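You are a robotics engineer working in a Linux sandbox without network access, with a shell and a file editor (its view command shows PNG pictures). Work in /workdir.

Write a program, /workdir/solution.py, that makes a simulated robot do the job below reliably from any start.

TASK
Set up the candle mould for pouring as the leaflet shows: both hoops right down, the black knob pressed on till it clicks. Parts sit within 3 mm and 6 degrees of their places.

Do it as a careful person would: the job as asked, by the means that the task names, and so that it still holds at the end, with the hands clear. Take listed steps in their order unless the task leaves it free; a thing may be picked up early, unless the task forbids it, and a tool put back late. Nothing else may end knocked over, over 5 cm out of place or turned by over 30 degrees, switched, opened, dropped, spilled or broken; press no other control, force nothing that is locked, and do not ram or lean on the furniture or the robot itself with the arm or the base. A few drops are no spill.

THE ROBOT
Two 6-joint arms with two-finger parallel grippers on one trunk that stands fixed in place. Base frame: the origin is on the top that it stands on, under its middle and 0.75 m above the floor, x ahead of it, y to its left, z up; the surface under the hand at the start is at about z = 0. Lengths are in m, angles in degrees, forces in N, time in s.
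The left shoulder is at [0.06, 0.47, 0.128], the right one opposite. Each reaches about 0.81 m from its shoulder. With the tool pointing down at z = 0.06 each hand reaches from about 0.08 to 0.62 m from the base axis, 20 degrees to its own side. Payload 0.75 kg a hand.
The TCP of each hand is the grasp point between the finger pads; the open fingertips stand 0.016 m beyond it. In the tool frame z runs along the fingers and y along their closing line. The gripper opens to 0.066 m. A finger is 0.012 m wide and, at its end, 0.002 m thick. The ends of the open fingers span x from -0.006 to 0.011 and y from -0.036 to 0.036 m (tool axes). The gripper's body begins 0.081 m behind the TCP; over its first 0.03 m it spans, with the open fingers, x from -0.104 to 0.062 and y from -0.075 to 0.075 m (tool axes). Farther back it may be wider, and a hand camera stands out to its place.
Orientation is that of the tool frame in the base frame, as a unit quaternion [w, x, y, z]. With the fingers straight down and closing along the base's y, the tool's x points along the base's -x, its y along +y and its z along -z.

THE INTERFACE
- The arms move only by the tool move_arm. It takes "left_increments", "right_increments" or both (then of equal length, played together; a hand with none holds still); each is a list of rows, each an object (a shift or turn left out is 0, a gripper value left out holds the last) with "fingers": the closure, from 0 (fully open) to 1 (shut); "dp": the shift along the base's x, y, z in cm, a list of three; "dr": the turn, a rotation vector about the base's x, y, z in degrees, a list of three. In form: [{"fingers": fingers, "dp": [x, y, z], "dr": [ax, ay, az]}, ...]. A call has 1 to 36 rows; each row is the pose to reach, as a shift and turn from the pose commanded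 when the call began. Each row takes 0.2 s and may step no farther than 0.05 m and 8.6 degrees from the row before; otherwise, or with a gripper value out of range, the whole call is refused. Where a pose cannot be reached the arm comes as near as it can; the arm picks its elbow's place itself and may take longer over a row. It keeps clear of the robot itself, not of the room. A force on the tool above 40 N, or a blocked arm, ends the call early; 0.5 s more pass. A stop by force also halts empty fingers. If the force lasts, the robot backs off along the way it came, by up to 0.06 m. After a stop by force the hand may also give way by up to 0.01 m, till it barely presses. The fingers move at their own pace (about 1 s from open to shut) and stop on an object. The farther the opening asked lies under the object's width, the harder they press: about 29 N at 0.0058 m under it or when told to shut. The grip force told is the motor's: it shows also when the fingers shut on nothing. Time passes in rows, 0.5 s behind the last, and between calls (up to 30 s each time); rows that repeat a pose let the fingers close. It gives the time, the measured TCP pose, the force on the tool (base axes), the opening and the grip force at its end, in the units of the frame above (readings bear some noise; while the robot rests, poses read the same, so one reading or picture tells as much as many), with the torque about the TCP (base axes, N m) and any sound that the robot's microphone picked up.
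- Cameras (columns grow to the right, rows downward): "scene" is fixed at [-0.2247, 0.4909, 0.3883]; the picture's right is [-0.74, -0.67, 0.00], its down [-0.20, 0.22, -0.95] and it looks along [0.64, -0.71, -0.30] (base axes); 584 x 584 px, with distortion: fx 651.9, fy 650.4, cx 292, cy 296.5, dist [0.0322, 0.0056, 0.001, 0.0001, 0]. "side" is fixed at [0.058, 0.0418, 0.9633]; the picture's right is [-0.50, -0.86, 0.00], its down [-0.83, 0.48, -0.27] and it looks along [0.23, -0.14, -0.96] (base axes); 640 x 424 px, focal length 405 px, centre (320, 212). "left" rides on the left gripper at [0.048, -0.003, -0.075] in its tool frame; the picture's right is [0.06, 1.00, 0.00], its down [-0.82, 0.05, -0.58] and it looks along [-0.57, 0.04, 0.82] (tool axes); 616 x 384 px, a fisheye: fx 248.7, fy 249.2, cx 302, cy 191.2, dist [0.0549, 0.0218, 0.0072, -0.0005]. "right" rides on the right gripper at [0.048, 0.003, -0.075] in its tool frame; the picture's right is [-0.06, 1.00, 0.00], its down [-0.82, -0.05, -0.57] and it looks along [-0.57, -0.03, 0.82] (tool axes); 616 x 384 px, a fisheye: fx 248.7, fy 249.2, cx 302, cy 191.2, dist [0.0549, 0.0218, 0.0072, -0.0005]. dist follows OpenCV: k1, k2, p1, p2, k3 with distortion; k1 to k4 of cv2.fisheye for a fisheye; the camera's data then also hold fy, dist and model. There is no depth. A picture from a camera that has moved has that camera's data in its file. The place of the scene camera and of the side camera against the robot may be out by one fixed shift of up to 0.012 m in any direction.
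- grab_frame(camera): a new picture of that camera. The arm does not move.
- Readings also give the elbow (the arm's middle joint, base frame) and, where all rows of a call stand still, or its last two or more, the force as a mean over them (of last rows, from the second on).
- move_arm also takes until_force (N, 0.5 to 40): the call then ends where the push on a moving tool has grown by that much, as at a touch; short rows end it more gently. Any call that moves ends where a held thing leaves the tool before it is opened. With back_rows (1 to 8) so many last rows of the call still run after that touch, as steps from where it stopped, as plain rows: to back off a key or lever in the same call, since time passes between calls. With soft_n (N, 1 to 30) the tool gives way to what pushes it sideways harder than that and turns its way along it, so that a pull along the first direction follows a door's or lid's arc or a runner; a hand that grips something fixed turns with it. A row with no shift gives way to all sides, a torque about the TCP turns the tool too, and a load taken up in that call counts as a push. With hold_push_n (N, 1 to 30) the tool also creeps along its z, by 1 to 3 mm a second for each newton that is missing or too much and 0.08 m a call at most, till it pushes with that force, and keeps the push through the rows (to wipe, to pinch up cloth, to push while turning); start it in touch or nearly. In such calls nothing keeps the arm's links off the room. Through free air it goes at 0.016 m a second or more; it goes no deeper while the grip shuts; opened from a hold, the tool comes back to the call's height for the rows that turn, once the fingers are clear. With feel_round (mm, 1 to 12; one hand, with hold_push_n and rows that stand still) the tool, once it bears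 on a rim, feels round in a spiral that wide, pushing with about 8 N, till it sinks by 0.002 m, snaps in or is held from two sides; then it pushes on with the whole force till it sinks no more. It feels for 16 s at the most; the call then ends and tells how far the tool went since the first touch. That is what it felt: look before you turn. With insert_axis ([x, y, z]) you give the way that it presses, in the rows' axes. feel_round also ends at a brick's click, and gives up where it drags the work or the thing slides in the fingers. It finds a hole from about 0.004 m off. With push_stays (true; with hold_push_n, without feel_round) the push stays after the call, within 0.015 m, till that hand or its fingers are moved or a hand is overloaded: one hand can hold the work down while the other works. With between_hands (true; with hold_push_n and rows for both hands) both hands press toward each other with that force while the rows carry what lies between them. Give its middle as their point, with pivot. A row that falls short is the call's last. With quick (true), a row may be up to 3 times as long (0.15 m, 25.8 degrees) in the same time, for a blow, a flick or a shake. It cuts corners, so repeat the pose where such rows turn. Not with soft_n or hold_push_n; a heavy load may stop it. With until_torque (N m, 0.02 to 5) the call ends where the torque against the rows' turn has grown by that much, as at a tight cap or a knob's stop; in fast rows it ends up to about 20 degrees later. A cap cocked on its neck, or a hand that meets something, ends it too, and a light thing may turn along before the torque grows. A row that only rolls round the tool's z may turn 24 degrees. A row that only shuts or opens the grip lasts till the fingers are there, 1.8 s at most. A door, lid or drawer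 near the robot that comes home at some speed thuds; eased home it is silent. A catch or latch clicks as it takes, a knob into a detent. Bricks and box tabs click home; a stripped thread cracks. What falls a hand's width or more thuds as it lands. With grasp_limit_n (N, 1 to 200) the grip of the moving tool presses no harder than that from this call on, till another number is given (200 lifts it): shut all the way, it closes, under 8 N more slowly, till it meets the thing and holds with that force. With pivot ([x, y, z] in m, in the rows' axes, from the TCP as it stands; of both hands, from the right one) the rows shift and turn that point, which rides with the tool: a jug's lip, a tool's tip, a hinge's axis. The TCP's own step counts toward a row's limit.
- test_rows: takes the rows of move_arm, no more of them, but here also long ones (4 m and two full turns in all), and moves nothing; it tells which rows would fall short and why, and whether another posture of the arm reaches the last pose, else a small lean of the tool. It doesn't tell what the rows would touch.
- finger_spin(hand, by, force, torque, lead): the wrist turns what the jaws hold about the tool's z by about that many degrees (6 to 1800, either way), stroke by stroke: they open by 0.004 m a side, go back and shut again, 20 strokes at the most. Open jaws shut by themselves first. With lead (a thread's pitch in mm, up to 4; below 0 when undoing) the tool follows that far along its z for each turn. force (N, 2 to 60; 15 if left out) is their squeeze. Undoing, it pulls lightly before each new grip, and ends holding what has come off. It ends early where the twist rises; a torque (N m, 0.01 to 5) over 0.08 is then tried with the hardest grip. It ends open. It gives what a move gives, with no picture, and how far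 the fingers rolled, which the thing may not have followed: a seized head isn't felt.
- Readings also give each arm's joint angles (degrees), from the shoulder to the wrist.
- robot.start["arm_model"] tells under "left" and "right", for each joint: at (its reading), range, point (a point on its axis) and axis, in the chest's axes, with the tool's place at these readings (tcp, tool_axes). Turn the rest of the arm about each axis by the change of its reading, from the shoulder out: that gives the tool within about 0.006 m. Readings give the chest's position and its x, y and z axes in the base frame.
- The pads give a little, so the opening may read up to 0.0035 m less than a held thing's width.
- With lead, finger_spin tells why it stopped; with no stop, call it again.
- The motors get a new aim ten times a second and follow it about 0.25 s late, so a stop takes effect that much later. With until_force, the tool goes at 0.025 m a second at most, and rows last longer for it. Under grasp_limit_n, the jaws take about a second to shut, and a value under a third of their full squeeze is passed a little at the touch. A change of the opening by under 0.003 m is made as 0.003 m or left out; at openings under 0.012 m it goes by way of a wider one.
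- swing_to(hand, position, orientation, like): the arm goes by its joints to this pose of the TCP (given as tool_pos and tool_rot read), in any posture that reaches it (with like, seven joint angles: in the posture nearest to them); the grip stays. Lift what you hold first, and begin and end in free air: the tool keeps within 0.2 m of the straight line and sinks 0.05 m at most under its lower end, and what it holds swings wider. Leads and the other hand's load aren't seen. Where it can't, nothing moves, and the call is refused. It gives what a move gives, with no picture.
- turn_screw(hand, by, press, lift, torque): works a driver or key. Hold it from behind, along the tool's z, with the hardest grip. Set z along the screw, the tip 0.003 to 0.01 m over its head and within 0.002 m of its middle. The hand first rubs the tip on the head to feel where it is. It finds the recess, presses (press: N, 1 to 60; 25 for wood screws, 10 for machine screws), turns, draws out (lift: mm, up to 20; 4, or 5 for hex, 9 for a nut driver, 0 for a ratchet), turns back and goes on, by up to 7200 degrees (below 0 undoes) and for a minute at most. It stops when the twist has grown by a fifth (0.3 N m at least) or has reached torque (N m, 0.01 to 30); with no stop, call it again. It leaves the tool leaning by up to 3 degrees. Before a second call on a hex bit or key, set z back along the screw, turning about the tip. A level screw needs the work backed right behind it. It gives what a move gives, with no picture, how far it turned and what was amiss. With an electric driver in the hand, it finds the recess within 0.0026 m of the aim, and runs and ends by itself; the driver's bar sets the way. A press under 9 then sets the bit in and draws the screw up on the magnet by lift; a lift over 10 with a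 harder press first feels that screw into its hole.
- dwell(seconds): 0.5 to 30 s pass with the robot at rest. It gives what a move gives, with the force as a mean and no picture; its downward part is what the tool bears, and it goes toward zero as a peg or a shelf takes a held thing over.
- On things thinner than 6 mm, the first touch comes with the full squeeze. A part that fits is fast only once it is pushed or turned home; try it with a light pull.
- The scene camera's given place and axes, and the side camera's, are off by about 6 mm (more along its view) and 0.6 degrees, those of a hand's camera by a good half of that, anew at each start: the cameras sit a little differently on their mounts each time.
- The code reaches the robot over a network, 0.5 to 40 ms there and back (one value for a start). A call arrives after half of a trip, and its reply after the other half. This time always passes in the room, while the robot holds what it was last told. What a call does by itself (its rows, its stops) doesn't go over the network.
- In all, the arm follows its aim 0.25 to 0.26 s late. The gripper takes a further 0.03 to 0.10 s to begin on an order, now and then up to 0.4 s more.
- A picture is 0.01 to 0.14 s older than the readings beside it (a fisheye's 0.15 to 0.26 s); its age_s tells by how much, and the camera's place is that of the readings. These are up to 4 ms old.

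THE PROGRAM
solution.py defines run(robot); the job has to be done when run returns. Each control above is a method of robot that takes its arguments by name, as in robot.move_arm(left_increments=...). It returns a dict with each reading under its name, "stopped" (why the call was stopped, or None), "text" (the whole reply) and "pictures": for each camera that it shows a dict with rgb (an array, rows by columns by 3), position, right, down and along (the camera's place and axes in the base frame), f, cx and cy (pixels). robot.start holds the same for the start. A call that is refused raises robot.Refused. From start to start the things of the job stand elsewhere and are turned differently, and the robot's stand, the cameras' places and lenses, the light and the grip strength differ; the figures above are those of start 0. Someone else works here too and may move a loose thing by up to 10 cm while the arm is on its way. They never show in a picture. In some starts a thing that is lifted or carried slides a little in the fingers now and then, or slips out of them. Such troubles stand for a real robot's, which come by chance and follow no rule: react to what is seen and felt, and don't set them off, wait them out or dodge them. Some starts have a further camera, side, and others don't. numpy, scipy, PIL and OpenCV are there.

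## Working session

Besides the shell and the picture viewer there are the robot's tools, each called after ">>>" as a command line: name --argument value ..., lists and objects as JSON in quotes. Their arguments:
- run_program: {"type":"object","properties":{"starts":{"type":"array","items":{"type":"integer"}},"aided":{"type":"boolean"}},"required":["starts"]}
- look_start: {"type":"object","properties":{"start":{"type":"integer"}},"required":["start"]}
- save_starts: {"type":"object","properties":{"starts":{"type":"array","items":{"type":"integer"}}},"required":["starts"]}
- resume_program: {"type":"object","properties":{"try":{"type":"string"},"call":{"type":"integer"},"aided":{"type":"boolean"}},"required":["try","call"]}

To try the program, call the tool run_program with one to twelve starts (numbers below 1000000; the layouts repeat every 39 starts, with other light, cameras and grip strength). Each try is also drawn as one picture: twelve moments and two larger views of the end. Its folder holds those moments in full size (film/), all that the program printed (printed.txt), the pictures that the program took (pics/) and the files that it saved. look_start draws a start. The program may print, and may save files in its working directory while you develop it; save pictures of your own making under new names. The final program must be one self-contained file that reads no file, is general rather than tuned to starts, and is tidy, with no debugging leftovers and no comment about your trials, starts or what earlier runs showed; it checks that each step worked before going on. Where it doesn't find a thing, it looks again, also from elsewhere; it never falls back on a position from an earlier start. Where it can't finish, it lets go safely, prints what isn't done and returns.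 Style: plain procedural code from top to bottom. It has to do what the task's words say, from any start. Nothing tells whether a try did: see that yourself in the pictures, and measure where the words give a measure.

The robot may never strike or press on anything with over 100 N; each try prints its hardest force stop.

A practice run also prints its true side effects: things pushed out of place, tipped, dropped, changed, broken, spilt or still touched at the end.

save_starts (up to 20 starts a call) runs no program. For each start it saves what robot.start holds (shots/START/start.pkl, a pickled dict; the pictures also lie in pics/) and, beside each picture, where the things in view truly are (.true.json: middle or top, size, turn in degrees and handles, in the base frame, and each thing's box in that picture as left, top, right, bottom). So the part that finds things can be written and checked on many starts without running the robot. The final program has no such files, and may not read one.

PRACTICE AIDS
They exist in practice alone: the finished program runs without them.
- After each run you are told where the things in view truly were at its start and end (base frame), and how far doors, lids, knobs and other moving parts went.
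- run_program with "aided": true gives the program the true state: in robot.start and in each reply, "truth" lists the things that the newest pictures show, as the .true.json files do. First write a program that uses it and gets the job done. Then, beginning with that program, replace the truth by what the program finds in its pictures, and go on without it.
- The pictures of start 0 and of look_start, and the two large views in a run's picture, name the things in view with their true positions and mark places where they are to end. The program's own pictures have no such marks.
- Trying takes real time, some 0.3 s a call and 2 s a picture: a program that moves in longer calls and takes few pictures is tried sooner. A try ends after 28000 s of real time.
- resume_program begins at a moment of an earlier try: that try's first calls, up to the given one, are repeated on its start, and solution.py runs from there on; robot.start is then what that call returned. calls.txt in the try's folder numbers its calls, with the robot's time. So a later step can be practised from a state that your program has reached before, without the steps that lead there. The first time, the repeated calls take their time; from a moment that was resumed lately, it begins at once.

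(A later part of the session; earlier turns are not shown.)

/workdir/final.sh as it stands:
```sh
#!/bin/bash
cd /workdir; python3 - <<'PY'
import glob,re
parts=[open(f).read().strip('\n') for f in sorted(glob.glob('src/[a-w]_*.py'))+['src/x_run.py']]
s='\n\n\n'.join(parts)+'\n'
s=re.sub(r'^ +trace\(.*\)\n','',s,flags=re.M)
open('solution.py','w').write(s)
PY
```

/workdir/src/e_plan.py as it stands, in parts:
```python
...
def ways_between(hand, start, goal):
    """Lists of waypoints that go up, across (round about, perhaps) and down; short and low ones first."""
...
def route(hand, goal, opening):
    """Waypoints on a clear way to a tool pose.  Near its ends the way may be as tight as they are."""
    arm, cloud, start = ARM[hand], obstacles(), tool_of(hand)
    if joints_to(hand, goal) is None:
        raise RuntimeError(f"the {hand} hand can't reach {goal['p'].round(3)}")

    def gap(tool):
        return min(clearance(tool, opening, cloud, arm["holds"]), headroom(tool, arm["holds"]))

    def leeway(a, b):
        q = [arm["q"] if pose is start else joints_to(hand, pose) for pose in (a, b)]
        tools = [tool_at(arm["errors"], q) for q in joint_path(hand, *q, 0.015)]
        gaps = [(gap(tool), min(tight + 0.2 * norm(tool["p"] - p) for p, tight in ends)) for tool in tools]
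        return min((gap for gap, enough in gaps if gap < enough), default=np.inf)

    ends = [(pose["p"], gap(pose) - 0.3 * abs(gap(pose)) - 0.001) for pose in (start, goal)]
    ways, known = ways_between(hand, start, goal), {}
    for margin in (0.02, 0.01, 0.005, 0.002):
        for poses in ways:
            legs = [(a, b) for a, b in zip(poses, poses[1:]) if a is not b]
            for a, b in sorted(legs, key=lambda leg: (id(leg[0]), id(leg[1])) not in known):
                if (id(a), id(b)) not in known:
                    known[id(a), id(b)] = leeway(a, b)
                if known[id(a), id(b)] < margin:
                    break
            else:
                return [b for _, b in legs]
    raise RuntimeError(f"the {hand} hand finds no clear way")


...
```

```bash
cd /workdir; cat src/f_do.py
```

```text
# ---------------------------------------------------------------- handling

def closure(opening):
    return float(np.clip(1 - opening / FULL_OPENING, 0, 1))


def set_fingers(robot, hand, opening):
    arm = ARM[hand]
    return send(robot, hand, [arm["q"] - sag(arm["q"]) + arm["bias"]] * (4 if opening else 7), closure(opening))


def retire(robot, hand):
    """Take a hand out to its side by a clear way."""
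    home = robot_pose(hand, *PARK[hand])
    if norm(tool_of(hand)["p"] - home["p"]) > 0.03:
        go(robot, hand, route(hand, home, ARM[hand]["opening"]))


def travel(robot, hand, goal, opening=None):
    """Take a hand to a pose by a clear way, with the other arm out of it."""
    retire(robot, "left" if hand == "right" else "right")
    poses = route(hand, goal, max(opening or 0, ARM[hand]["opening"]))
    go(robot, hand, poses, None if opening is None else closure(opening))


def settle(robot, hand, goal, point, tolerance, tries=5):
    """Nudge the tool until its point lies, sideways, within tolerance of where the goal pose has it."""
    for _ in range(tries):
        miss = world(goal, point) - world(tool_of(hand), point)
        if norm(miss[:2]) < tolerance and abs(miss[2]) < 1.5 * MM:
            break
        go(robot, hand, [goal], step=0.004)
    trace("settle", _, world(goal, point) - world(tool_of(hand), point))


def view(robot, hand, point, back, height, swing=0.0):
    travel(robot, hand, viewpoint(hand, point, back, height, swing), FULL_OPENING)
    return look(robot, hand)


def held_part(hand):
    return carried(tool_of(hand), ARM[hand]["holds"])


def foot_height(hand):
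    return held_part(hand)["p"][2] / MM


def gripping(hand, held):
    return max(1.2 * MM, held["width"] - 7 * MM) < ARM[hand]["opening"] < held["width"] + 4.5 * MM


def centred(held):
    """A held part as the shut fingers have it: midway between the pads, and flat against them."""
    axis, pinch = held["R"][:, 2], world(held, held["pinch"])
    level = turn(np.cross(axis, axis * [1, 0, 1]))
    return dict(held, R=level @ held["R"], p=pinch * [1, 0, 1] + level @ (held["p"] - pinch))


def check_held(robot, hand):
    """Measure how the part sits in the fingers; it may have slid or swung."""
    cam, held = look(robot, hand), ARM[hand]["holds"]
    if not gripping(hand, held):
        raise RuntimeError("it is no longer in the fingers")
    ARM[hand]["holds"] = relative(cam["tool"], fit_held(cam, held))
    trace("held", cam, carried(cam["tool"], ARM[hand]["holds"]), held)
    if norm(rotvec(ARM[hand]["holds"]["R"] @ held["R"].T)) > 8 * DEG:
        raise RuntimeError("it has swung in the fingers")
    return cam


def fit_held(cam, held):
    """Fit a held part to a picture.  It stays as it sat unless it has clearly moved between the pads."""
    tool = cam["tool"]
    part, others, pad = carried(tool, held), surroundings(cam, held["name"]), world(tool, PAD)
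    turns = lattice([0], span(12, 1.0), [0]) * DEG @ tool["R"].T
    shifts = lattice(span(7.2, 1.2), span(0.8, 0.8), span(10, 2.0)) * MM @ tool["R"].T
    cov = spread([1.5, 3, 2], [2, 0.7, 2], tool["R"], tool["R"])
    same, moved = refine([cam], part, others, cov, FINE, local(part, pad)), []
    for swing in [0] if held["kind"] == "half" else span(40, 20) * DEG:
        guess = turned(part, turn(swing * tool["R"][:, 1]), pad)
        guess = best_shift([cam], guess, others, pad, turns, shifts)
        moved.append(refine([cam], guess, others, cov, FINE, local(guess, pad)))
    best = max(moved, key=lambda part: part["support"] * part["fit"])
    return best if clearly_better(best, same) else same


def check_base(cam):
    """The base has a little play in its brackets: note where it is now."""
    cov = spread([0.01, 0.01, 0.3], [0.4, 0.4, 0.01])
    SCENE["base"] = refine([cam], SCENE["base"], [SCENE["board"]] + things(cam), cov, FINE)


def lose(name, why):
    LAST_SEEN[name] = middle(PARTS.pop(name)) * [1, 1, 0]
    raise RuntimeError(why)


def check_loose(cam, name):
    """Note where a loose part is now, or give it up as lost if it isn't about where it was."""
    part = fit_loose([cam], PARTS[name], name)
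    trace("fit", cam, part, PARTS[name])
    if part["fit"] < (0.22 if stands(part) else 0.13):
        lose(name, "it isn't where it was")
    PARTS[name] = part
    if face_down(part):
        other = fit_loose([cam], turned(part, turn(np.pi * part["R"][:, 0]), middle(part)), name)
        if clearly_better(other, part):
            PARTS[name] = other
            raise RuntimeError("it lies the other way round")


def in_sight(hand, tool, point):
    cam = dict(ARM[hand]["lens"], **carried(tool, ARM[hand]["mount"]))
    return in_view(cam, project(cam, point + 0.015 * np.vstack([np.eye(3), -np.eye(3)]))).all()


def search(robot, name, sought=0):
    """Look for a part: first round where it was last seen, then all over the board.  True if it was found.

    The more often it has been sought in vain, the less is asked of a find, and the views differ each time.
    """
    cams, near = [], LAST_SEEN.pop(name, None)
    if near is not None:
        hand = min(HANDS, key=lambda h: norm(near - ARM[h]["errors"][6:9]) + 0.1 * (h == "left"))
        for back, swing in ((0.06, 0), (0.0, 50 * DEG), (0.0, -50 * DEG)):
            cams.append(view(robot, hand, near, back, 0.24, swing))
            if len(cams) > 1 and find_again(cams, name):
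                return True
    for hand in HANDS:
        for pose in survey_poses(hand, SURVEY_SHIFTS[sought]):
            if clearance(pose, FULL_OPENING, obstacles()) > 0.015:
                travel(robot, hand, pose, FULL_OPENING)
                cams.append(look(robot, hand))
    return find_again(cams, name, 0.9 ** sought)


def grasp(robot, name):
    """Shut the fingers of the better hand on a part, checking its place on the way.  Gives that hand."""
    _, hand, held = take_plan(name, PARTS[name], obstacles(name), HANDS, 2)
    trace("take", name, _, hand, held)
    if hand is None:
        lose(name, "neither hand can get at it")
    if in_sight(hand, hover(PARTS[name], held), PARTS[name]["p"]):
        travel(robot, hand, hover(PARTS[name], held), held["opening"])
        check_loose(look(robot, hand), name)
    else:
        check_loose(view(robot, hand, PARTS[name]["p"], 0.05, 0.2), name)
        travel(robot, hand, hover(PARTS[name], held), held["opening"])
    go(robot, hand, [hover(PARTS[name], held), tool_for(PARTS[name], held)], step=0.012)
    check_loose(look(robot, hand), name)
    settle(robot, hand, tool_for(PARTS[name], held), PAD, 1.0 * MM, 3)
    set_fingers(robot, hand, 0)
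    trace("shut", hand, ARM[hand]["opening"])
    if not gripping(hand, held):
        lose(name, "the fingers missed it")
    part = relative(tool_of(hand), PARTS.pop(name))
    ARM[hand]["holds"] = centred(dict(held, name=name, p=part["p"], R=part["R"], taken_at=tool_of(hand)))
    return hand


def take(robot, name):
    hand = grasp(robot, name)
    go(robot, hand, [raised(tool_of(hand), 0.02)], step=0.012)


def let_go(robot, hand):
    part = held_part(hand)
    set_fingers(robot, hand, part["opening"])
    PARTS[part["name"]], ARM[hand]["holds"] = part, None
    withdraw(robot, hand)


def withdraw(robot, hand):
    """Draw the empty hand back along its fingers until nothing is near them."""
    tool, opening, cloud, goal = tool_of(hand), ARM[hand]["opening"], obstacles(), None
    tight = min(0.008, 0.5 * clearance(tool, opening, cloud))
    for back in np.arange(0.02, 0.15, 0.01):
        pose = backed(tool, back)
        if joints_to(hand, pose) is None or (back > 0.05 and clearance(pose, opening, cloud) < tight):
            break
        goal = pose
        if clearance(pose, 0, cloud) > 0.016 and headroom(pose) > 0.03:
            break
    if goal:
        go(robot, hand, [goal], step=0.012)


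def put_down(robot, hand, due):
    """Put the held part on the mat, where the right hand can take it well."""
    arm = ARM[hand]
    name, place = arm["holds"]["name"], rest_plan(hand, arm["holds"], due)

    def over_place(height):
        return raised(tool_for(landing(place, arm["holds"]), arm["holds"]), height)

    travel(robot, hand, over_place(0.02))
    check_held(robot, hand)
    settle(robot, hand, over_place(0.005), arm["holds"]["p"], 2 * MM, 2)
    go(robot, hand, [over_place(-0.002)], step=0.004, free=False)
    trace("foot", "put", held_part(hand))
    let_go(robot, hand)
    PARTS[name] = dict(place, name=name, p=np.r_[PARTS[name]["p"][:2], place["p"][2]])


def put_back(robot, hand):
    """Put the held part back where it was taken from."""
    goal = ARM[hand]["holds"]["taken_at"]
    travel(robot, hand, raised(goal, 0.02))
    go(robot, hand, [goal], step=0.004, free=False)
    let_go(robot, hand)


def over_base(hand, z, yaw, aside=(0, 0)):
    """The tool's pose that stands the held part over the base: its foot z mm high, and aside (mm) off the axis."""
    p = SCENE["base"]["p"] * [1, 1, 0] + rz(yaw) @ np.r_[aside, z] * MM
    return tool_for(dict(p=p, R=rz(yaw)), ARM[hand]["holds"])


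def dip(robot, hand, yaw, aside):
    """Dip the pin's spigot into its hole with the shoulder alone, so that no other joint jerks it aside."""
    arm, rim = ARM[hand], SEATS["pin"]["rim"]
    way = jacobian(chain(arm["q"] + arm["errors"][:6]), held_part(hand)["p"] - arm["errors"][6:9])[3:, 1]
    start = over_base(hand, rim, yaw, aside)
    settle(robot, hand, dict(start, p=start["p"] + 2.5 * MM * way / way[2]), arm["holds"]["p"], 0.45 * MM, 8)
    swing = (rim - 4 - foot_height(hand)) * MM / way[2]
    drive(robot, hand, [arm["q"] + [0, share * swing, 0, 0, 0, 0] for share in (0.4, 0.7, 1)], free=False)
    trace("foot", "dip", held_part(hand))
    return foot_height(hand) < rim - 1.7


def lower(robot, hand, name, yaw, aside):
    """Lower the held part by its stages.  False if it comes to rest too high."""
    seat = SEATS[name]
    if name != "pin":
        settle(robot, hand, over_base(hand, seat["rim"] + 2.5, yaw, aside), ARM[hand]["holds"]["p"], 0.6 * MM)
    elif not dip(robot, hand, yaw, aside):
        return False
    for z in seat["stages"]:
        go(robot, hand, [over_base(hand, z, yaw, aside)], step=0.004, free=False)
        trace("foot", z, held_part(hand))
        if foot_height(hand) > max(z, seat["rest"]) + 3.4:
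            return False
    return True


def clicked():
    return "snap" in SCENE["heard"] or "click" in SCENE["heard"]


def press_home(robot, hand, yaw):
    """Press the knob harder and harder until it clicks."""
    for z in (152, 148, 143, 137, 130):
        go(robot, hand, [over_base(hand, z, yaw)], step=0.003, free=False)
        trace("foot", z, held_part(hand))
        if clicked():
            break
    return clicked()


def leave_seated(robot, hand, name, yaw):
    """Let go of a seated part.  The pin leans as bar and knob are left, so they are first set over the axis."""
    if name in UNGUIDED:
        settle(robot, hand, over_base(hand, SEATS[name]["rest"] - 0.5, yaw), ARM[hand]["holds"]["p"], 0.7 * MM, 4)
    let_go(robot, hand)


def seat_part(robot, hand, name, yaw):
    """Bring the held part over the mould, line it up by sight and lower it; lift it and try again if it sticks.

    A half comes in from its own side.  Later tries aim at points round the measured axis.
    """
    seat, side = SEATS[name], np.array([KINDS[name] == "half", 0.0])
    travel(robot, hand, over_base(hand, seat["clear"], yaw, 55 * side))
    check_base(check_held(robot, hand))
    if side.any() or seat["clear"] - seat["rim"] > 30:
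        go(robot, hand, [over_base(hand, seat["clear"], yaw, 55 * side),
                         over_base(hand, seat["rim"] + 9, yaw, 8 * side)], step=0.01)
        check_base(check_held(robot, hand))
    for attempt in range(14):
        SCENE["heard"] = ""
        aside = 0.5 * side + 0.5 * np.sqrt(max(0, attempt - 1)) * rz(2.4 * attempt)[:2, 0]
        if lower(robot, hand, name, yaw, aside) and (name != "knob" or press_home(robot, hand, yaw)):
            leave_seated(robot, hand, name, yaw)
            return
        go(robot, hand, [over_base(hand, seat["rim"] + 7, yaw, 1.5 * side)], step=0.006, free=False)
        check_base(check_held(robot, hand))
    raise RuntimeError("it won't go down")


def yaw_for(part):
    """The yaw nearest to its own that a part may have on the mould."""
    yaw = np.arctan2(part["R"][1, 0], part["R"][0, 0])
    allowed = np.array(SEATS[part["name"]].get("yaws", [yaw / DEG])) * DEG
    return allowed[np.abs(wrap(allowed - yaw)).argmin()]


def in_place(name, yaw=0.0):
    p = SCENE["base"]["p"] * [1, 1, 0] + SEATS[name]["rest"] * MM * UP
    return dict(body(SHAPES[KINDS[name]], p, rz(yaw)), kind=KINDS[name], name=name)


def fit_seated(cams, place):
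    """Fit a part on the mould.  It is in its place unless it is clearly higher, aside or askew."""
    seat, others = SEATS[place["name"]], surroundings(None, place["name"])
    play = 12 if place["name"] in UNGUIDED else 0
    tilt, spin = dict(pin=(6, 0), half=(6, 30), bar=(0, 90), knob=(6, 0)).get(place["kind"], (21, 0))
    shifts = lattice(span(play, 1), span(play, 1), np.arange(-2, seat["rim"] - seat["rest"] + 6)) * MM
    turns = lattice(span(tilt, 3), span(tilt, 3), span(spin, 3)) * DEG
    guess = best_shift(cams, place, others, place["p"], np.zeros((1, 3)), shifts)
    guess = best_shift(cams, guess, others, guess["p"], turns, np.outer(span(4, 1), UP) * MM)
    cov = spread([2, 2, 4], [0.6 + play / 8, 0.6 + play / 8, 3])
    there, moved = (refine(cams, part, others, cov, FINE) for part in (place, guess))
    return moved if clearly_better(moved, there) else there


def judge(robot, name):
    """Look at the mould from two sides and note where the part has come to rest.  True if that is its place."""
    place, height = in_place(name, yaw_for(PARTS[name])), 0.16 if SEATS[name]["rest"] < 100 else 0.21
    cams = [view(robot, "right", place["p"], 0.09, height, swing * DEG) for swing in (-35, 35)]
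    least_fit = 0.36 if PARTS[name].get("guessed") else 0.25
    PARTS[name] = part = fit_seated(cams, place)
    trace("judge", cams[-1], part, place)
    if part["fit"] < least_fit:
        lose(name, "it isn't on the mould")
    error, aside = relative(place, part), 2 * MM if name in UNGUIDED else 3 * MM
    if norm(error["p"][:2]) > aside or abs(error["p"][2]) > 2.5 * MM or norm(rotvec(error["R"])) > 4.5 * DEG:
        return False
    PARTS[name] = place
    return name != "knob" or clicked()


def ease_down(robot, name):
    """Grip a part that sits too high or askew on the mould, straighten it and press it down.  True if it went."""
    hand = grasp(robot, name)
    yaw, rest = yaw_for(held_part(hand)), SEATS[name]["rest"]
    for z in (foot_height(hand) + 2, rest - 5):
        go(robot, hand, [over_base(hand, z, yaw)], step=0.004, free=False)
    trace("foot", "ease", held_part(hand))
    down = press_home(robot, hand, yaw) if name == "knob" else foot_height(hand) < rest + 2.5
    leave_seated(robot, hand, name, yaw)
    return down


def recover(robot):
    """After a mishap: give up a part that has left the fingers, lift one that hasn't, and draw an empty hand back."""
    for hand, arm in ARM.items():
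        if arm["holds"]:
            heed(robot.dwell(seconds=1.5))
            part = held_part(hand)
            at_mould = norm(part["p"][:2]) < 0.02
            if not gripping(hand, part):
                LAST_SEEN[part["name"]], arm["holds"] = middle(part) * [1, 1, 0], None
                if at_mould:
                    PARTS[part["name"]] = dict(part, p=part["p"] * UP, R=rz(yaw_for(part)), guessed=True)
            elif at_mould and lowest_point(part) < SEATS[part["name"]]["clear"] * MM - 0.005:
                rise = SEATS[part["name"]]["clear"] * MM - lowest_point(part)
                go(robot, hand, [raised(tool_of(hand), rise)], step=0.01, free=False)
        if not arm["holds"] and tool_of(hand)["p"][2] < 0.2:
            set_fingers(robot, hand, min(FULL_OPENING, arm["opening"] + 0.006))
            withdraw(robot, hand)


def install(robot, name):
    """Get one part into its place, whatever state it is in.  True once it is seen there, or felt there thrice."""
    felt, sought, troubled = 0, 0, False
    for _ in range(24):
        trace("mark", name)
        try:
            if troubled:
                troubled = False
                recover(robot)
            hand = next((hand for hand in HANDS if ARM[hand]["holds"]), None)
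            if hand:
                held = ARM[hand]["holds"]
                cost, yaw = seat_plan(hand, held["name"], held, obstacles())
                if held["name"] != name or cost > DETOUR[held["kind"]]:
                    put_down(robot, hand, name)
                else:
                    seat_part(robot, hand, name, yaw)
            elif name not in PARTS:
                if not search(robot, name, sought):
                    if sought == 2:
                        raise LookupError("it is nowhere to be seen")
                    print(f"{name}: it isn't on the board; it may have fallen onto the mould")
                    PARTS[name], sought = dict(in_place(name), guessed=True), sought + 1
            elif not on_mould(PARTS[name]):
                take(robot, first_to_take(name))
            elif judge(robot, name) or felt == 3:
                return True
            else:
                felt += ease_down(robot, name)
        except RuntimeError as trouble:
            print(f"{name}: {trouble}")
            troubled = True
    return False
```

```bash
cd /workdir; python3 - <<'E'
import re
f='src/e_plan.py'; s=open(f).read()
s=s.replace("ways, known = ways_between(hand, start, goal), {}","ways, leeways = ways_between(hand, start, goal), {}")
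s=s.replace("not in known)","not in leeways)").replace("not in known:","not in leeways:").replace("known[id(a), id(b)]","leeways[id(a), id(b)]")
open(f,'w').write(s)
E
grep -n "known\|leeways" src/e_plan.py; ./final.sh; python3 dev/unused.py; awk 'length>120' solution.py | wc -l; grep -n "trace\|open(" solution.py; wc -l solution.py; python3 -c "import ast;ast.parse(open('/workdir/solution.py').read())"; mkdir -p src_032; cp src/*.py src_032/; cp solution.py src_032/final_032.py; grep -c "^$" solution.py; awk 'BEGIN{n=0}{if($0==""){n++; if(n>2)print NR}else n=0}' solution.py
```

```text
210:    ways, leeways = ways_between(hand, start, goal), {}
214:            for a, b in sorted(legs, key=lambda leg: (id(leg[0]), id(leg[1])) not in leeways):
215:                if (id(a), id(b)) not in leeways:
216:                    leeways[id(a), id(b)] = leeway(a, b)
217:                if leeways[id(a), id(b)] < margin:
unused globals {'run'}
lattice UNDEFINED {'axes'}
obstacles UNDEFINED {'without'}
0
714:    doubt = np.sqrt(np.trace(cov[:3, :3])) / DEG
1899 solution.py
396
```

>>> run_program --starts '[300,305,309,313,317,321,326,330,334,338,342,346]'

```text
start 300: the program ran to its end; ended at 709 s after 314 calls; force stops 0; side effects: none; picture: runs/032_start300/film.png
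truly, at the start (base frame, m): wick pin middle [0.522, -0.185, 0.087], turned -170.0 degrees; mould half middle [0.272, -0.021, 0.059], turned -126.0 degrees; mould half middle [0.307, 0.054, 0.059], turned -76.0 degrees; large hoop middle [0.257, -0.201, 0.017], turned -30.0 degrees; small hoop middle [0.238, -0.366, 0.017], turned -143.0 degrees; pouring collar middle [0.485, -0.062, 0.023], turned -151.0 degrees; centring bar middle [0.363, -0.423, 0.016], turned 119.0 degrees; wick knob middle [0.479, 0.134, 0.02], turned -63.0 degrees; tea towel middle [0.421, 0.5, 0.003], its own corners [[0.536, 0.667, 0.001], [0.531, 0.665, 0.003], [0.532, 0.659, 0.004], [0.532, 0.654, 0.006]], 26% lying open
truly, at the end (base frame, m): wick pin middle [0.365, -0.115, 0.093], turned -154.0 degrees; mould half middle [0.365, -0.126, 0.075], turned -89.0 degrees; mould half middle [0.365, -0.103, 0.075], turned 91.0 degrees; large hoop middle [0.365, -0.114, 0.043], turned -101.0 degrees; small hoop middle [0.365, -0.114, 0.095], turned -124.0 degrees; pouring collar middle [0.366, -0.114, 0.127], turned -136.0 degrees; centring bar middle [0.364, -0.116, 0.148], turned -90.0 degrees; wick knob middle [0.364, -0.115, 0.168], turned -112.0 degrees; tea towel middle [0.421, 0.5, 0.003], its own corners [[0.536, 0.667, 0.001], [0.531, 0.665, 0.003], [0.532, 0.659, 0.004], [0.532, 0.654, 0.006]], 26% lying open
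second half: the left arm was stopped: stopped in row 5 (left hand): the held thing left the tool; the commanded pose is now the measured one
second half: the right arm was stopped: stopped in row 5 (right hand): the held thing left the tool; the commanded pose is now the measured one
The mould is set up.

start 305: the program ran to its end; ended at 630 s after 258 calls; force stops 0; side effects: none; picture: runs/032_start305/film.png
truly, at the start (base frame, m): wick pin middle [0.459, -0.108, 0.02], turned 29.0 degrees; mould half middle [0.235, -0.066, 0.059], turned 27.0 degrees; mould half middle [0.335, 0.204, 0.059], turned -103.0 degrees; large hoop middle [0.234, -0.18, 0.017], turned 104.0 degrees; small hoop middle [0.258, -0.266, 0.017], turned 33.0 degrees; pouring collar middle [0.44, -0.228, 0.023], turned -114.0 degrees; centring bar middle [0.46, -0.373, 0.016], turned -38.0 degrees; wick knob middle [0.484, 0.139, 0.02], turned 156.0 degrees; mould base middle [0.365, -0.115, 0.022], turned -90.0 degrees; mould kit board middle [0.385, -0.115, 0.011], turned -90.0 degrees; mould leaflet middle [0.67, -0.115, 0.133], turned -90.0 degrees
truly, at the end (base frame, m): wick pin middle [0.365, -0.115, 0.093], turned 161.0 degrees; mould half middle [0.366, -0.126, 0.075], turned -89.0 degrees; mould half middle [0.365, -0.103, 0.075], turned 91.0 degrees; large hoop middle [0.365, -0.114, 0.043], turned 56.0 degrees; small hoop middle [0.366, -0.115, 0.095], turned 47.0 degrees; pouring collar middle [0.365, -0.115, 0.127], turned -127.0 degrees; centring bar middle [0.365, -0.115, 0.148], turned 90.0 degrees; wick knob middle [0.365, -0.115, 0.168], turned 97.0 degrees; tea towel middle [0.421, 0.5, 0.003], its own corners [[0.536,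 0.667, 0.001], [0.531, 0.665, 0.003], [0.532, 0.659, 0.004], [0.532, 0.654, 0.006]], 26% lying open
small hoop: it isn't where it was
The mould is set up.

start 309: the program ran to its end; ended at 597 s after 251 calls; force stops 0; side effects: none; picture: runs/032_start309/film.png
truly, at the start (base frame, m): wick pin middle [0.379, -0.268, 0.087], turned 180.0 degrees; mould half middle [0.26, 0.09, 0.059], turned 34.0 degrees; mould half middle [0.25, 0.023, 0.059], turned 91.0 degrees; large hoop middle [0.301, -0.218, 0.017], turned 76.0 degrees; small hoop middle [0.304, -0.387, 0.017], turned 85.0 degrees; pouring collar middle [0.497, -0.236, 0.023], turned -62.0 degrees; centring bar middle [0.475, -0.394, 0.016], turned -113.0 degrees; wick knob middle [0.464, 0.172, 0.02], turned -149.0 degrees; tea towel middle [0.421, 0.5, 0.003], its own corners [[0.536, 0.667, 0.001], [0.531, 0.665, 0.003], [0.532, 0.659, 0.004], [0.532, 0.654, 0.006]], 26% lying open; mould base middle [0.365, -0.115, 0.022], turned -90.0 degrees; mould kit board middle [0.385, -0.115, 0.011], turned -90.0 degrees
truly, at the end (base frame, m): wick pin middle [0.365, -0.115, 0.093], turned -165.0 degrees; mould half middle [0.365, -0.127, 0.075], turned -89.0 degrees; mould half middle [0.365, -0.104, 0.075], turned 91.0 degrees; large hoop middle [0.365, -0.115, 0.043], turned -147.0 degrees; small hoop middle [0.366, -0.115, 0.095], turned 115.0 degrees; pouring collar middle [0.366, -0.115, 0.127], turned -16.0 degrees; centring bar middle [0.365, -0.115, 0.148], turned -90.0 degrees; wick knob middle [0.365, -0.115, 0.168], turned 166.0 degrees; tea towel middle [0.421, 0.5, 0.003], its own corners [[0.536, 0.667, 0.001], [0.531, 0.665, 0.003], [0.532, 0.659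, 0.004], [0.532, 0.654, 0.006]], 26% lying open
The mould is set up.

start 313: the program ran to its end; ended at 601 s after 257 calls; force stops 0; side effects: none; picture: runs/032_start313/film.png
truly, at the start (base frame, m): wick pin middle [0.43, -0.009, 0.087], turned -45.0 degrees; mould half middle [0.286, 0.071, 0.059], turned -8.0 degrees; mould half middle [0.196, -0.203, 0.059], turned 141.0 degrees; large hoop middle [0.198, -0.299, 0.017], turned -140.0 degrees; small hoop middle [0.176, -0.39, 0.017], turned -95.0 degrees; pouring collar middle [0.436, -0.23, 0.023], turned -32.0 degrees; centring bar middle [0.436, -0.467, 0.016], turned -50.0 degrees; wick knob middle [0.407, 0.062, 0.02], turned -43.0 degrees; tea towel middle [0.372, 0.4, 0.003], its own corners [[0.486, 0.567, 0.001], [0.481, 0.565, 0.003], [0.482, 0.559, 0.004], [0.482, 0.554, 0.006]], 26% lying open; mould base middle [0.315, -0.215, 0.022], turned -90.0 degrees; mould kit board middle [0.335, -0.215, 0.011], turned -90.0 degrees; pillar candle middle [0.41, -0.18, 0.695], turned -90.0 degrees; candle dish middle [0.41, -0.11, 0.666], turned -90.0 degrees; lantern kit board middle [0.525, -0.215, 0.662], turned -90.0 degrees
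truly, at the end (base frame, m): wick pin middle [0.315, -0.215, 0.093], turned -60.0 degrees; mould half middle [0.315, -0.203, 0.075], turned 90.0 degrees; mould half middle [0.315, -0.226, 0.075], turned -90.0 degrees; large hoop middle [0.315, -0.214, 0.043], turned 176.0 degrees; small hoop middle [0.315, -0.214, 0.095], turned -125.0 degrees; pouring collar middle [0.315, -0.215, 0.127], turned -2.0 degrees; centring bar middle [0.314, -0.215, 0.148], turned 90.0 degrees; wick knob middle [0.315, -0.215, 0.168], turned -58.0 degrees; tea towel middle [0.372, 0.4, 0.003], its own corners [[0.486, 0.567, 0.001], [0.481, 0.565, 0.003], [0.482, 0.559, 0.004], [0.482, 0.554, 0.006]], 26% lying open; mould base middle [0.315, -0.215, 0.022], turned -90.0 degrees; mould kit board middle [0.335, -0.215, 0.011], turned -90.0 degrees
small hoop: the right arm was stopped: a row fell short
small hoop: it has swung in the fingers
The mould is set up.

start 317: the program ran to its end; ended at 638 s after 279 calls; force stops 0; side effects: none; picture: runs/032_start317/film.png
truly, at the start (base frame, m): wick pin middle [0.488, -0.029, 0.087], turned -169.0 degrees; mould half middle [0.277, 0.102, 0.059], turned 164.0 degrees; mould half middle [0.33, 0.063, 0.059], turned 96.0 degrees; large hoop middle [0.315, -0.245, 0.017], turned -90.0 degrees; small hoop middle [0.23, -0.316, 0.017], turned 3.0 degrees; pouring collar middle [0.513, -0.196, 0.023], turned -60.0 degrees; centring bar middle [0.493, -0.37, 0.016], turned 52.0 degrees; wick knob middle [0.385, 0.119, 0.02], turned 63.0 degrees; mould base middle [0.365, -0.115, 0.022], turned -90.0 degrees; mould kit board middle [0.385, -0.115, 0.011], turned -90.0 degrees; mould leaflet middle [0.67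, -0.115, 0.133], turned -90.0 degrees
truly, at the end (base frame, m): wick pin middle [0.365, -0.115, 0.093], turned -180.0 degrees; mould half middle [0.365, -0.103, 0.075], turned 91.0 degrees; mould half middle [0.365, -0.126, 0.075], turned -89.0 degrees; large hoop middle [0.365, -0.114, 0.043], turned -45.0 degrees; small hoop middle [0.365, -0.115, 0.095], turned 1.0 degrees; pouring collar middle [0.365, -0.115, 0.127], turned -90.0 degrees; centring bar middle [0.365, -0.115, 0.148], turned 83.0 degrees; wick knob middle [0.365, -0.115, 0.168], turned 11.0 degrees
The mould is set up.

start 321: the program ran to its end; ended at 607 s after 265 calls; force stops 0; side effects: none; picture: runs/032_start321/film.png
truly, at the start (base frame, m): wick pin middle [0.474, -0.029, 0.087], turned 27.0 degrees; mould half middle [0.17, -0.085, 0.059], turned -40.0 degrees; mould half middle [0.21, 0.151, 0.059], turned -57.0 degrees; large hoop middle [0.186, -0.308, 0.017], turned 107.0 degrees; small hoop middle [0.298, -0.421, 0.017], turned -40.0 degrees; pouring collar middle [0.442, -0.266, 0.023], turned -56.0 degrees; centring bar middle [0.365, -0.34, 0.023], turned -90.0 degrees; wick knob middle [0.357, 0.128, 0.02], turned 82.0 degrees; tea towel middle [0.372, 0.5, 0.003], its own corners [[0.486, 0.667, 0.001], [0.481, 0.665, 0.003], [0.482, 0.658, 0.004], [0.482, 0.654, 0.006]], 26% lying open; mould base middle [0.315, -0.115, 0.022], turned -90.0 degrees; mould kit board middle [0.335, -0.115, 0.011], turned -90.0 degrees; ball finial middle [0.41, -0.16, 0.672], turned -90.0 degrees; mould leaflet middle [0.62, -0.115, 0.133], turned -90.0 degrees
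truly, at the end (base frame, m): wick pin middle [0.315, -0.115, 0.093], turned 43.0 degrees; mould half middle [0.316, -0.127, 0.075], turned -88.0 degrees; mould half middle [0.315, -0.104, 0.075], turned 92.0 degrees; large hoop middle [0.315, -0.116, 0.043], turned 115.0 degrees; small hoop middle [0.316, -0.115, 0.095], turned 3.0 degrees; pouring collar middle [0.316, -0.116, 0.127], turned 4.0 degrees; centring bar middle [0.316, -0.115, 0.148], turned -90.0 degrees; wick knob middle [0.315, -0.115, 0.168], turned 26.0 degrees; tea towel middle [0.372, 0.5, 0.003], its own corners [[0.486, 0.667, 0.001], [0.481, 0.665, 0.003], [0.482, 0.658, 0.004], [0.482, 0.654, 0.006]], 26% lying open; mould base middle [0.315, -0.115, 0.022], turned -90.0 degrees
second half: the left arm was stopped: stopped in row 5 (left hand): the held thing left the tool; the commanded pose is now the measured one
knob: it isn't where it was
The mould is set up.

start 326: the program ran to its end; ended at 609 s after 255 calls; force stops 0; side effects: none; picture: runs/032_start326/film.png
truly, at the start (base frame, m): wick pin middle [0.307, 0.041, 0.02], turned -119.0 degrees; mould half middle [0.277, 0.103, 0.059], turned -87.0 degrees; mould half middle [0.248, -0.105, 0.059], turned 140.0 degrees; large hoop middle [0.232, -0.221, 0.017], turned 19.0 degrees; small hoop middle [0.321, -0.289, 0.017], turned -96.0 degrees; pouring collar middle [0.522, -0.224, 0.023], turned 72.0 degrees; centring bar middle [0.429, -0.433, 0.016], turned -26.0 degrees; wick knob middle [0.413, 0.201, 0.02], turned 62.0 degrees; tea towel middle [0.421, 0.5, 0.003], its own corners [[0.536, 0.667, 0.001], [0.531, 0.665, 0.003], [0.532, 0.659, 0.004], [0.532, 0.654, 0.006]], 26%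 lying open; mould base middle [0.365, -0.115, 0.022], turned -90.0 degrees; mould kit board middle [0.385, -0.115, 0.011], turned -90.0 degrees
truly, at the end (base frame, m): wick pin middle [0.365, -0.115, 0.093], turned -40.0 degrees; mould half middle [0.365, -0.103, 0.075], turned 90.0 degrees; mould half middle [0.365, -0.126, 0.075], turned -90.0 degrees; large hoop middle [0.365, -0.115, 0.043], turned 21.0 degrees; small hoop middle [0.365, -0.114, 0.095], turned -81.0 degrees; pouring collar middle [0.365, -0.115, 0.127], turned 27.0 degrees; centring bar middle [0.365, -0.115, 0.148], turned 90.0 degrees; wick knob middle [0.365, -0.115, 0.168], turned 17.0 degrees; tea towel middle [0.421, 0.5, 0.003], its own corners [[0.536, 0.667, 0.001], [0.531, 0.665, 0.003], [0.532, 0.659, 0.004], [0.532, 0.654, 0.006]], 26% lying open
The mould is set up.

start 330: the program ran to its end; ended at 593 s after 249 calls; force stops 0; side effects: none; picture: runs/032_start330/film.png
truly, at the start (base frame, m): wick pin middle [0.326, 0.064, 0.087], turned -171.0 degrees; mould half middle [0.187, 0.001, 0.059], turned 89.0 degrees; mould half middle [0.202, 0.122, 0.059], turned 29.0 degrees; large hoop middle [0.265, -0.245, 0.017], turned -90.0 degrees; small hoop middle [0.173, -0.266, 0.017], turned -138.0 degrees; pouring collar middle [0.454, 0.04, 0.023], turned -167.0 degrees; centring bar middle [0.376, -0.405, 0.016], turned 150.0 degrees; wick knob middle [0.32, 0.202, 0.02], turned -33.0 degrees; tea towel middle [0.372, 0.5, 0.003], its own corners [[0.486, 0.667, 0.001], [0.481, 0.665, 0.003], [0.482, 0.658, 0.004], [0.482, 0.654, 0.006]], 26% lying open; mould base middle [0.315, -0.115, 0.022], turned -90.0 degrees; mould kit board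 middle [0.335, -0.115, 0.011], turned -90.0 degrees; mould leaflet middle [0.62, -0.115, 0.133], turned -90.0 degrees
truly, at the end (base frame, m): wick pin middle [0.315, -0.115, 0.093], turned -169.0 degrees; mould half middle [0.316, -0.103, 0.075], turned 90.0 degrees; mould half middle [0.315, -0.126, 0.075], turned -90.0 degrees; large hoop middle [0.315, -0.115, 0.043], turned -45.0 degrees; small hoop middle [0.315, -0.115, 0.095], turned -136.0 degrees; pouring collar middle [0.316, -0.115, 0.127], turned -153.0 degrees; centring bar middle [0.315, -0.115, 0.148], turned -90.0 degrees; wick knob middle [0.315, -0.115, 0.168], turned -60.0 degrees; tea towel middle [0.372, 0.5, 0.003], its own corners [[0.486, 0.667, 0.001], [0.481, 0.665, 0.003], [0.482, 0.658, 0.004], [0.482, 0.654, 0.006]], 26% lying open; mould base middle [0.315, -0.115, 0.022], turned -90.0 degrees
The mould is set up.

start 334: the program ran to its end; ended at 550 s after 233 calls; force stops 0; side effects: none; picture: runs/032_start334/film.png
truly, at the start (base frame, m): wick pin middle [0.544, 0.018, 0.051], turned -93.0 degrees; mould half middle [0.263, -0.045, 0.059], turned 28.0 degrees; mould half middle [0.243, 0.042, 0.059], turned 73.0 degrees; large hoop middle [0.243, -0.197, 0.017], turned 145.0 degrees; small hoop middle [0.273, -0.314, 0.017], turned -19.0 degrees; pouring collar middle [0.486, -0.113, 0.023], turned -61.0 degrees; centring bar middle [0.457, -0.415, 0.016], turned -83.0 degrees; wick knob middle [0.361, 0.168, 0.02], turned -149.0 degrees; tea towel middle [0.422, 0.5, 0.003], its own corners [[0.536, 0.667, 0.001], [0.531, 0.665, 0.003], [0.532, 0.658, 0.004], [0.532, 0.654, 0.006]], 26% lying open; mould base middle [0.365, -0.115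, 0.022], turned -90.0 degrees; mould kit board middle [0.385, -0.115, 0.011], turned -90.0 degrees; thumb nut middle [0.515, -0.29, 0.667], turned -90.0 degrees; thumb nut middle [0.515, -0.345, 0.667], turned -90.0 degrees; ball finial middle [0.46, -0.16, 0.672], turned -90.0 degrees; thumb nut middle [0.515, -0.4, 0.667], turned -90.0 degrees
truly, at the end (base frame, m): wick pin middle [0.365, -0.115, 0.093], turned -12.0 degrees; mould half middle [0.365, -0.126, 0.075], turned -90.0 degrees; mould half middle [0.365, -0.103, 0.075], turned 91.0 degrees; large hoop middle [0.365, -0.115, 0.043], turned 117.0 degrees; small hoop middle [0.365, -0.114, 0.095], turned -2.0 degrees; pouring collar middle [0.365, -0.114, 0.127], turned -31.0 degrees; centring bar middle [0.366, -0.115, 0.148], turned -90.0 degrees; wick knob middle [0.365, -0.115, 0.168], turned -164.0 degrees; tea towel middle [0.422, 0.5, 0.003], its own corners [[0.536, 0.667, 0.001], [0.531, 0.665, 0.003], [0.532, 0.658, 0.004], [0.532, 0.654, 0.006]], 26% lying open
The mould is set up.

start 338: the program ran to its end; ended at 543 s after 226 calls; force stops 0; side effects: none; picture: runs/032_start338/film.png
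truly, at the start (base frame, m): wick pin middle [0.516, 0.001, 0.087], turned -110.0 degrees; mould half middle [0.276, -0.022, 0.059], turned 122.0 degrees; mould half middle [0.271, 0.037, 0.059], turned -154.0 degrees; large hoop middle [0.225, -0.25, 0.017], turned 162.0 degrees; small hoop middle [0.235, -0.34, 0.017], turned 88.0 degrees; pouring collar middle [0.463, -0.26, 0.023], turned 66.0 degrees; centring bar middle [0.458, -0.358, 0.016], turned -40.0 degrees; wick knob middle [0.444, 0.189, 0.02], turned 149.0 degrees; tea towel middle [0.422, 0.5, 0.003], its own corners [[0.536, 0.667, 0.001], [0.531, 0.665, 0.003], [0.532, 0.658, 0.004], [0.532, 0.654, 0.006]], 26% lying open; mould base middle [0.365, -0.115, 0.022], turned -90.0 degrees; mould kit board middle [0.385, -0.115, 0.011], turned -90.0 degrees; mould leaflet middle [0.668, -0.148, 0.133], turned -90.0 degrees
truly, at the end (base frame, m): wick pin middle [0.365, -0.115, 0.093], turned -94.0 degrees; mould half middle [0.365, -0.127, 0.075], turned -90.0 degrees; mould half middle [0.366, -0.103, 0.075], turned 89.0 degrees; large hoop middle [0.366, -0.115, 0.043], turned 146.0 degrees; small hoop middle [0.366, -0.115, 0.095], turned 90.0 degrees; pouring collar middle [0.365, -0.115, 0.127], turned 81.0 degrees; centring bar middle [0.365, -0.115, 0.148], turned 90.0 degrees; wick knob middle [0.365, -0.115, 0.168], turned 110.0 degrees; tea towel middle [0.422, 0.5, 0.003], its own corners [[0.536, 0.667, 0.001], [0.531, 0.665, 0.003], [0.532, 0.658, 0.004], [0.532, 0.654, 0.006]], 26% lying open
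The mould is set up.

start 342: the program ran to its end; ended at 629 s after 270 calls; force stops 0; side effects: none; picture: runs/032_start342/film.png
truly, at the start (base frame, m): wick pin middle [0.362, 0.022, 0.087], turned -10.0 degrees; mould half middle [0.291, 0.063, 0.059], turned -54.0 degrees; mould half middle [0.225, 0.103, 0.059], turned -5.0 degrees; large hoop middle [0.272, -0.294, 0.017], turned 140.0 degrees; small hoop middle [0.277, -0.418, 0.017], turned -111.0 degrees; pouring collar middle [0.503, -0.226, 0.023], turned -124.0 degrees; centring bar middle [0.453, -0.425, 0.016], turned 53.0 degrees; wick knob middle [0.36, 0.133, 0.02], turned 144.0 degrees; mould base middle [0.365, -0.115, 0.022], turned -90.0 degrees; mould kit board middle [0.385, -0.115, 0.011], turned -90.0 degrees; mould leaflet middle [0.67, -0.115, 0.133], turned -90.0 degrees
truly, at the end (base frame, m): wick pin middle [0.365, -0.115, 0.093], turned -10.0 degrees; mould half middle [0.365, -0.126, 0.075], turned -90.0 degrees; mould half middle [0.365, -0.103, 0.075], turned 90.0 degrees; large hoop middle [0.365, -0.114, 0.043], turned 141.0 degrees; small hoop middle [0.366, -0.115, 0.095], turned -81.0 degrees; pouring collar middle [0.365, -0.115, 0.127], turned -79.0 degrees; centring bar middle [0.365, -0.115, 0.148], turned 89.0 degrees; wick knob middle [0.365, -0.115, 0.168], turned 55.0 degrees; tea towel middle [0.421, 0.5, 0.003], its own corners [[0.536, 0.667, 0.001], [0.531, 0.665, 0.003], [0.532, 0.659, 0.004], [0.532, 0.654, 0.006]], 26% lying open
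The mould is set up.

start 346: the program ran to its end; ended at 539 s after 229 calls; force stops 0; side effects: none; picture: runs/032_start346/film.png
truly, at the start (base frame, m): wick pin middle [0.473, -0.091, 0.087], turned -162.0 degrees; mould half middle [0.251, -0.075, 0.059], turned 119.0 degrees; mould half middle [0.279, 0.181, 0.059], turned 0.0 degrees; large hoop middle [0.27, -0.239, 0.017], turned -145.0 degrees; small hoop middle [0.276, -0.357, 0.017], turned -170.0 degrees; pouring collar middle [0.491, 0.082, 0.023], turned 172.0 degrees; centring bar middle [0.449, -0.395, 0.016], turned -115.0 degrees; wick knob middle [0.405, 0.149, 0.02], turned 166.0 degrees; tea towel middle [0.422, 0.5, 0.003], its own corners [[0.536, 0.667, 0.001], [0.531, 0.665, 0.003], [0.532, 0.658, 0.004], [0.532, 0.654, 0.006]], 26% lying open; mould base middle [0.365, -0.115, 0.022], turned -90.0 degrees; mould kit board middle [0.385, -0.115, 0.011], turned -90.0 degrees; mould leaflet middle [0.67, -0.115, 0.133], turned -90.0 degrees
truly, at the end (base frame, m): wick pin middle [0.365, -0.115, 0.093], turned -161.0 degrees; mould half middle [0.365, -0.104, 0.075], turned 90.0 degrees; mould half middle [0.365, -0.127, 0.075], turned -90.0 degrees; large hoop middle [0.365, -0.116, 0.043], turned -146.0 degrees; small hoop middle [0.364, -0.115, 0.095], turned -156.0 degrees; pouring collar middle [0.365, -0.115, 0.127], turned 173.0 degrees; centring bar middle [0.365, -0.115, 0.148], turned -91.0 degrees; wick knob middle [0.365, -0.115, 0.168], turned 136.0 degrees; tea towel middle [0.422, 0.5, 0.003], its own corners [[0.536, 0.667, 0.001], [0.531, 0.665, 0.003], [0.532, 0.658, 0.004], [0.532, 0.654, 0.006]], 26% lying open
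The mould is set up.
```

View /workdir/runs/032_start317/film.png

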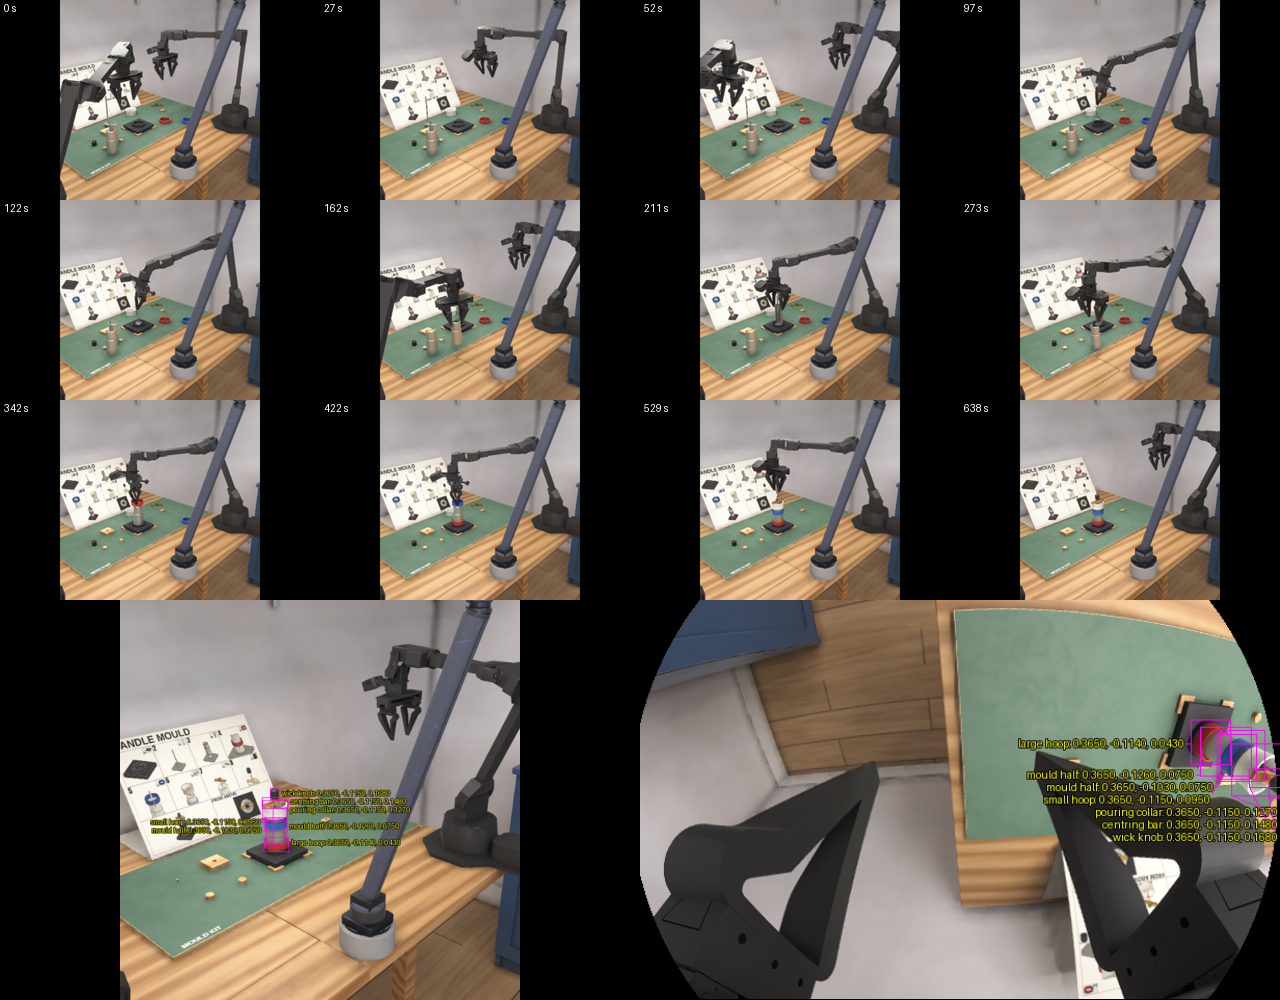

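```bash
cd /workdir; ls runs/032_start317; ls runs/032_start317/pics | grep png | tail -22; tail -62 runs/032_start317/calls.txt | cut -c1-200; cat dev/t37.py
```

```text
calls.txt
film
film.png
pics
printed.txt
solution.py
214_right.png
228_right.png
231_right.png
233_right.png
235_right.png
239_right.png
241_right.png
251_right.png
253_right.png
255_right.png
258_right.png
265_right.png
275_right.png
277_right.png
280_left.png
282_left.png
288_left.png
297_right.png
299_right.png
305_right.png
319_right.png
321_right.png
218 501.9 s move_arm
219 501.9 s grab_frame
220 503.6 s move_arm
221 504.9 s move_arm
222 506.3 s move_arm
223 508.2 s move_arm
224 509.9 s move_arm
225 515.3 s move_arm
226 515.3 s grab_frame
227 517.7 s move_arm
228 519.1 s move_arm
229 520.8 s move_arm
230 523.0 s move_arm
231 525.5 s move_arm
232 526.8 s move_arm
233 529.2 s move_arm
234 534.9 s move_arm
235 535.0 s grab_frame
236 540.9 s move_arm
237 540.9 s grab_frame
238 547.9 s move_arm
239 552.9 s move_arm
240 552.9 s grab_frame
241 555.6 s move_arm
242 555.6 s grab_frame
243 557.2 s move_arm
244 559.1 s move_arm
245 560.9 s move_arm
246 564.3 s move_arm
247 564.3 s grab_frame
248 567.0 s move_arm
249 568.9 s move_arm
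250 570.2 s move_arm
251 572.4 s move_arm
252 580.0 s move_arm
253 587.8 s move_arm
254 589.1 s move_arm
255 589.1 s grab_frame
256 591.8 s move_arm
257 591.8 s grab_frame
258 593.5 s move_arm
259 594.8 s move_arm
260 596.7 s move_arm
261 598.6 s move_arm
262 603.2 s move_arm
263 603.2 s grab_frame
264 606.1 s move_arm
265 607.7 s move_arm
266 609.0 s move_arm
267 610.5 s move_arm
268 611.9 s move_arm
269 613.8 s move_arm
270 615.7 s move_arm
271 617.7 s move_arm
272 619.0 s move_arm
273 620.3 s move_arm
274 622.5 s move_arm
275 625.8 s move_arm
276 625.9 s grab_frame
277 631.8 s move_arm
278 631.8 s grab_frame
279 637.9 s move_arm
from rp import *
ims=[]
for a in sys.argv[1:]:
    run,pics=a.split(':'); L=Fake(run).L; P=[list(r['pictures'].values())[0]['rgb'] for n,k,r in L if n=='grab_frame']
    for p in map(int,pics.split(',')): ims.append(draw(dict(img=P[p-1].astype(np.float32)),[],1.5,(150,0,460,240),gamma=1,text=f'{run[9:]} {p}'))
tile(ims,4)
```

```bash
cd /workdir; ls runs/032_start317/pics | grep png | sort -n | tail -22 | tr '\n' ' '; echo; ls runs/032_start317/pics | grep png | wc -l; ls runs/032_start317/pics | grep png | tr '\n' ' '; grep grab runs/032_start317/calls.txt | tail -12; cat runs/032_start317/pics/321_right.json
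```

```text
214_right.png 228_right.png 231_right.png 233_right.png 235_right.png 239_right.png 241_right.png 251_right.png 253_right.png 255_right.png 258_right.png 265_right.png 275_right.png 277_right.png 280_left.png 282_left.png 288_left.png 297_right.png 299_right.png 305_right.png 319_right.png 321_right.png 
71
000_left.png 000_right.png 000_scene.png 000_side.png 004_right.png 006_right.png 009_right.png 011_right.png 014_right.png 017_right.png 021_left.png 024_left.png 026_left.png 029_left.png 032_left.png 037_right.png 039_right.png 045_right.png 054_right.png 071_right.png 074_right.png 078_left.png 080_left.png 085_left.png 093_right.png 096_right.png 103_right.png 105_right.png 113_right.png 116_right.png 119_left.png 122_left.png 127_left.png 137_right.png 139_right.png 146_right.png 149_right.png 161_right.png 163_right.png 166_right.png 168_right.png 173_right.png 176_right.png 186_right.png 201_right.png 203_right.png 206_right.png 208_right.png 212_right.png 214_right.png 228_right.png 231_right.png 233_right.png 235_right.png 239_right.png 241_right.png 251_right.png 253_right.png 255_right.png 258_right.png 265_right.png 275_right.png 277_right.png 280_left.png 282_left.png 288_left.png 297_right.png 299_right.png 305_right.png 319_right.png 321_right.png 219 501.9 s grab_frame
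226 515.3 s grab_frame
235 535.0 s grab_frame
237 540.9 s grab_frame
240 552.9 s grab_frame
242 555.6 s grab_frame
247 564.3 s grab_frame
255 589.1 s grab_frame
257 591.8 s grab_frame
263 603.2 s grab_frame
276 625.9 s grab_frame
278 631.8 s grab_frame
{"position": [0.3475, -0.2542, 0.2837], "right": [-0.9847, 0.1731, 0.0203], "down": [0.1519, 0.7956, 0.5864], "along": [0.0854, 0.5805, -0.8098], "f": 248.7, "cx": 302.0, "cy": 191.2, "fy": 249.2, "dist": [0.0549, 0.0218, 0.0072, -0.0005], "model": "fisheye", "age_s": 0.189}
```

```bash
cd /workdir; python3 - <<'E'
import cv2,numpy as np
ims=[]
for n in ['258_right','265_right','275_right','277_right','305_right','319_right','321_right','299_right']:
    im=cv2.imread(f'runs/032_start317/pics/{n}.png')[0:240,150:460]
    im=cv2.resize(im,None,fx=1.6,fy=1.6,interpolation=cv2.INTER_CUBIC); cv2.putText(im,n,(5,20),0,0.7,(0,255,255),2); ims.append(im)
cv2.imwrite('pics/m.png',np.vstack([np.hstack(ims[:4]),np.hstack(ims[4:])]))
E
```

```text
(no output)
```

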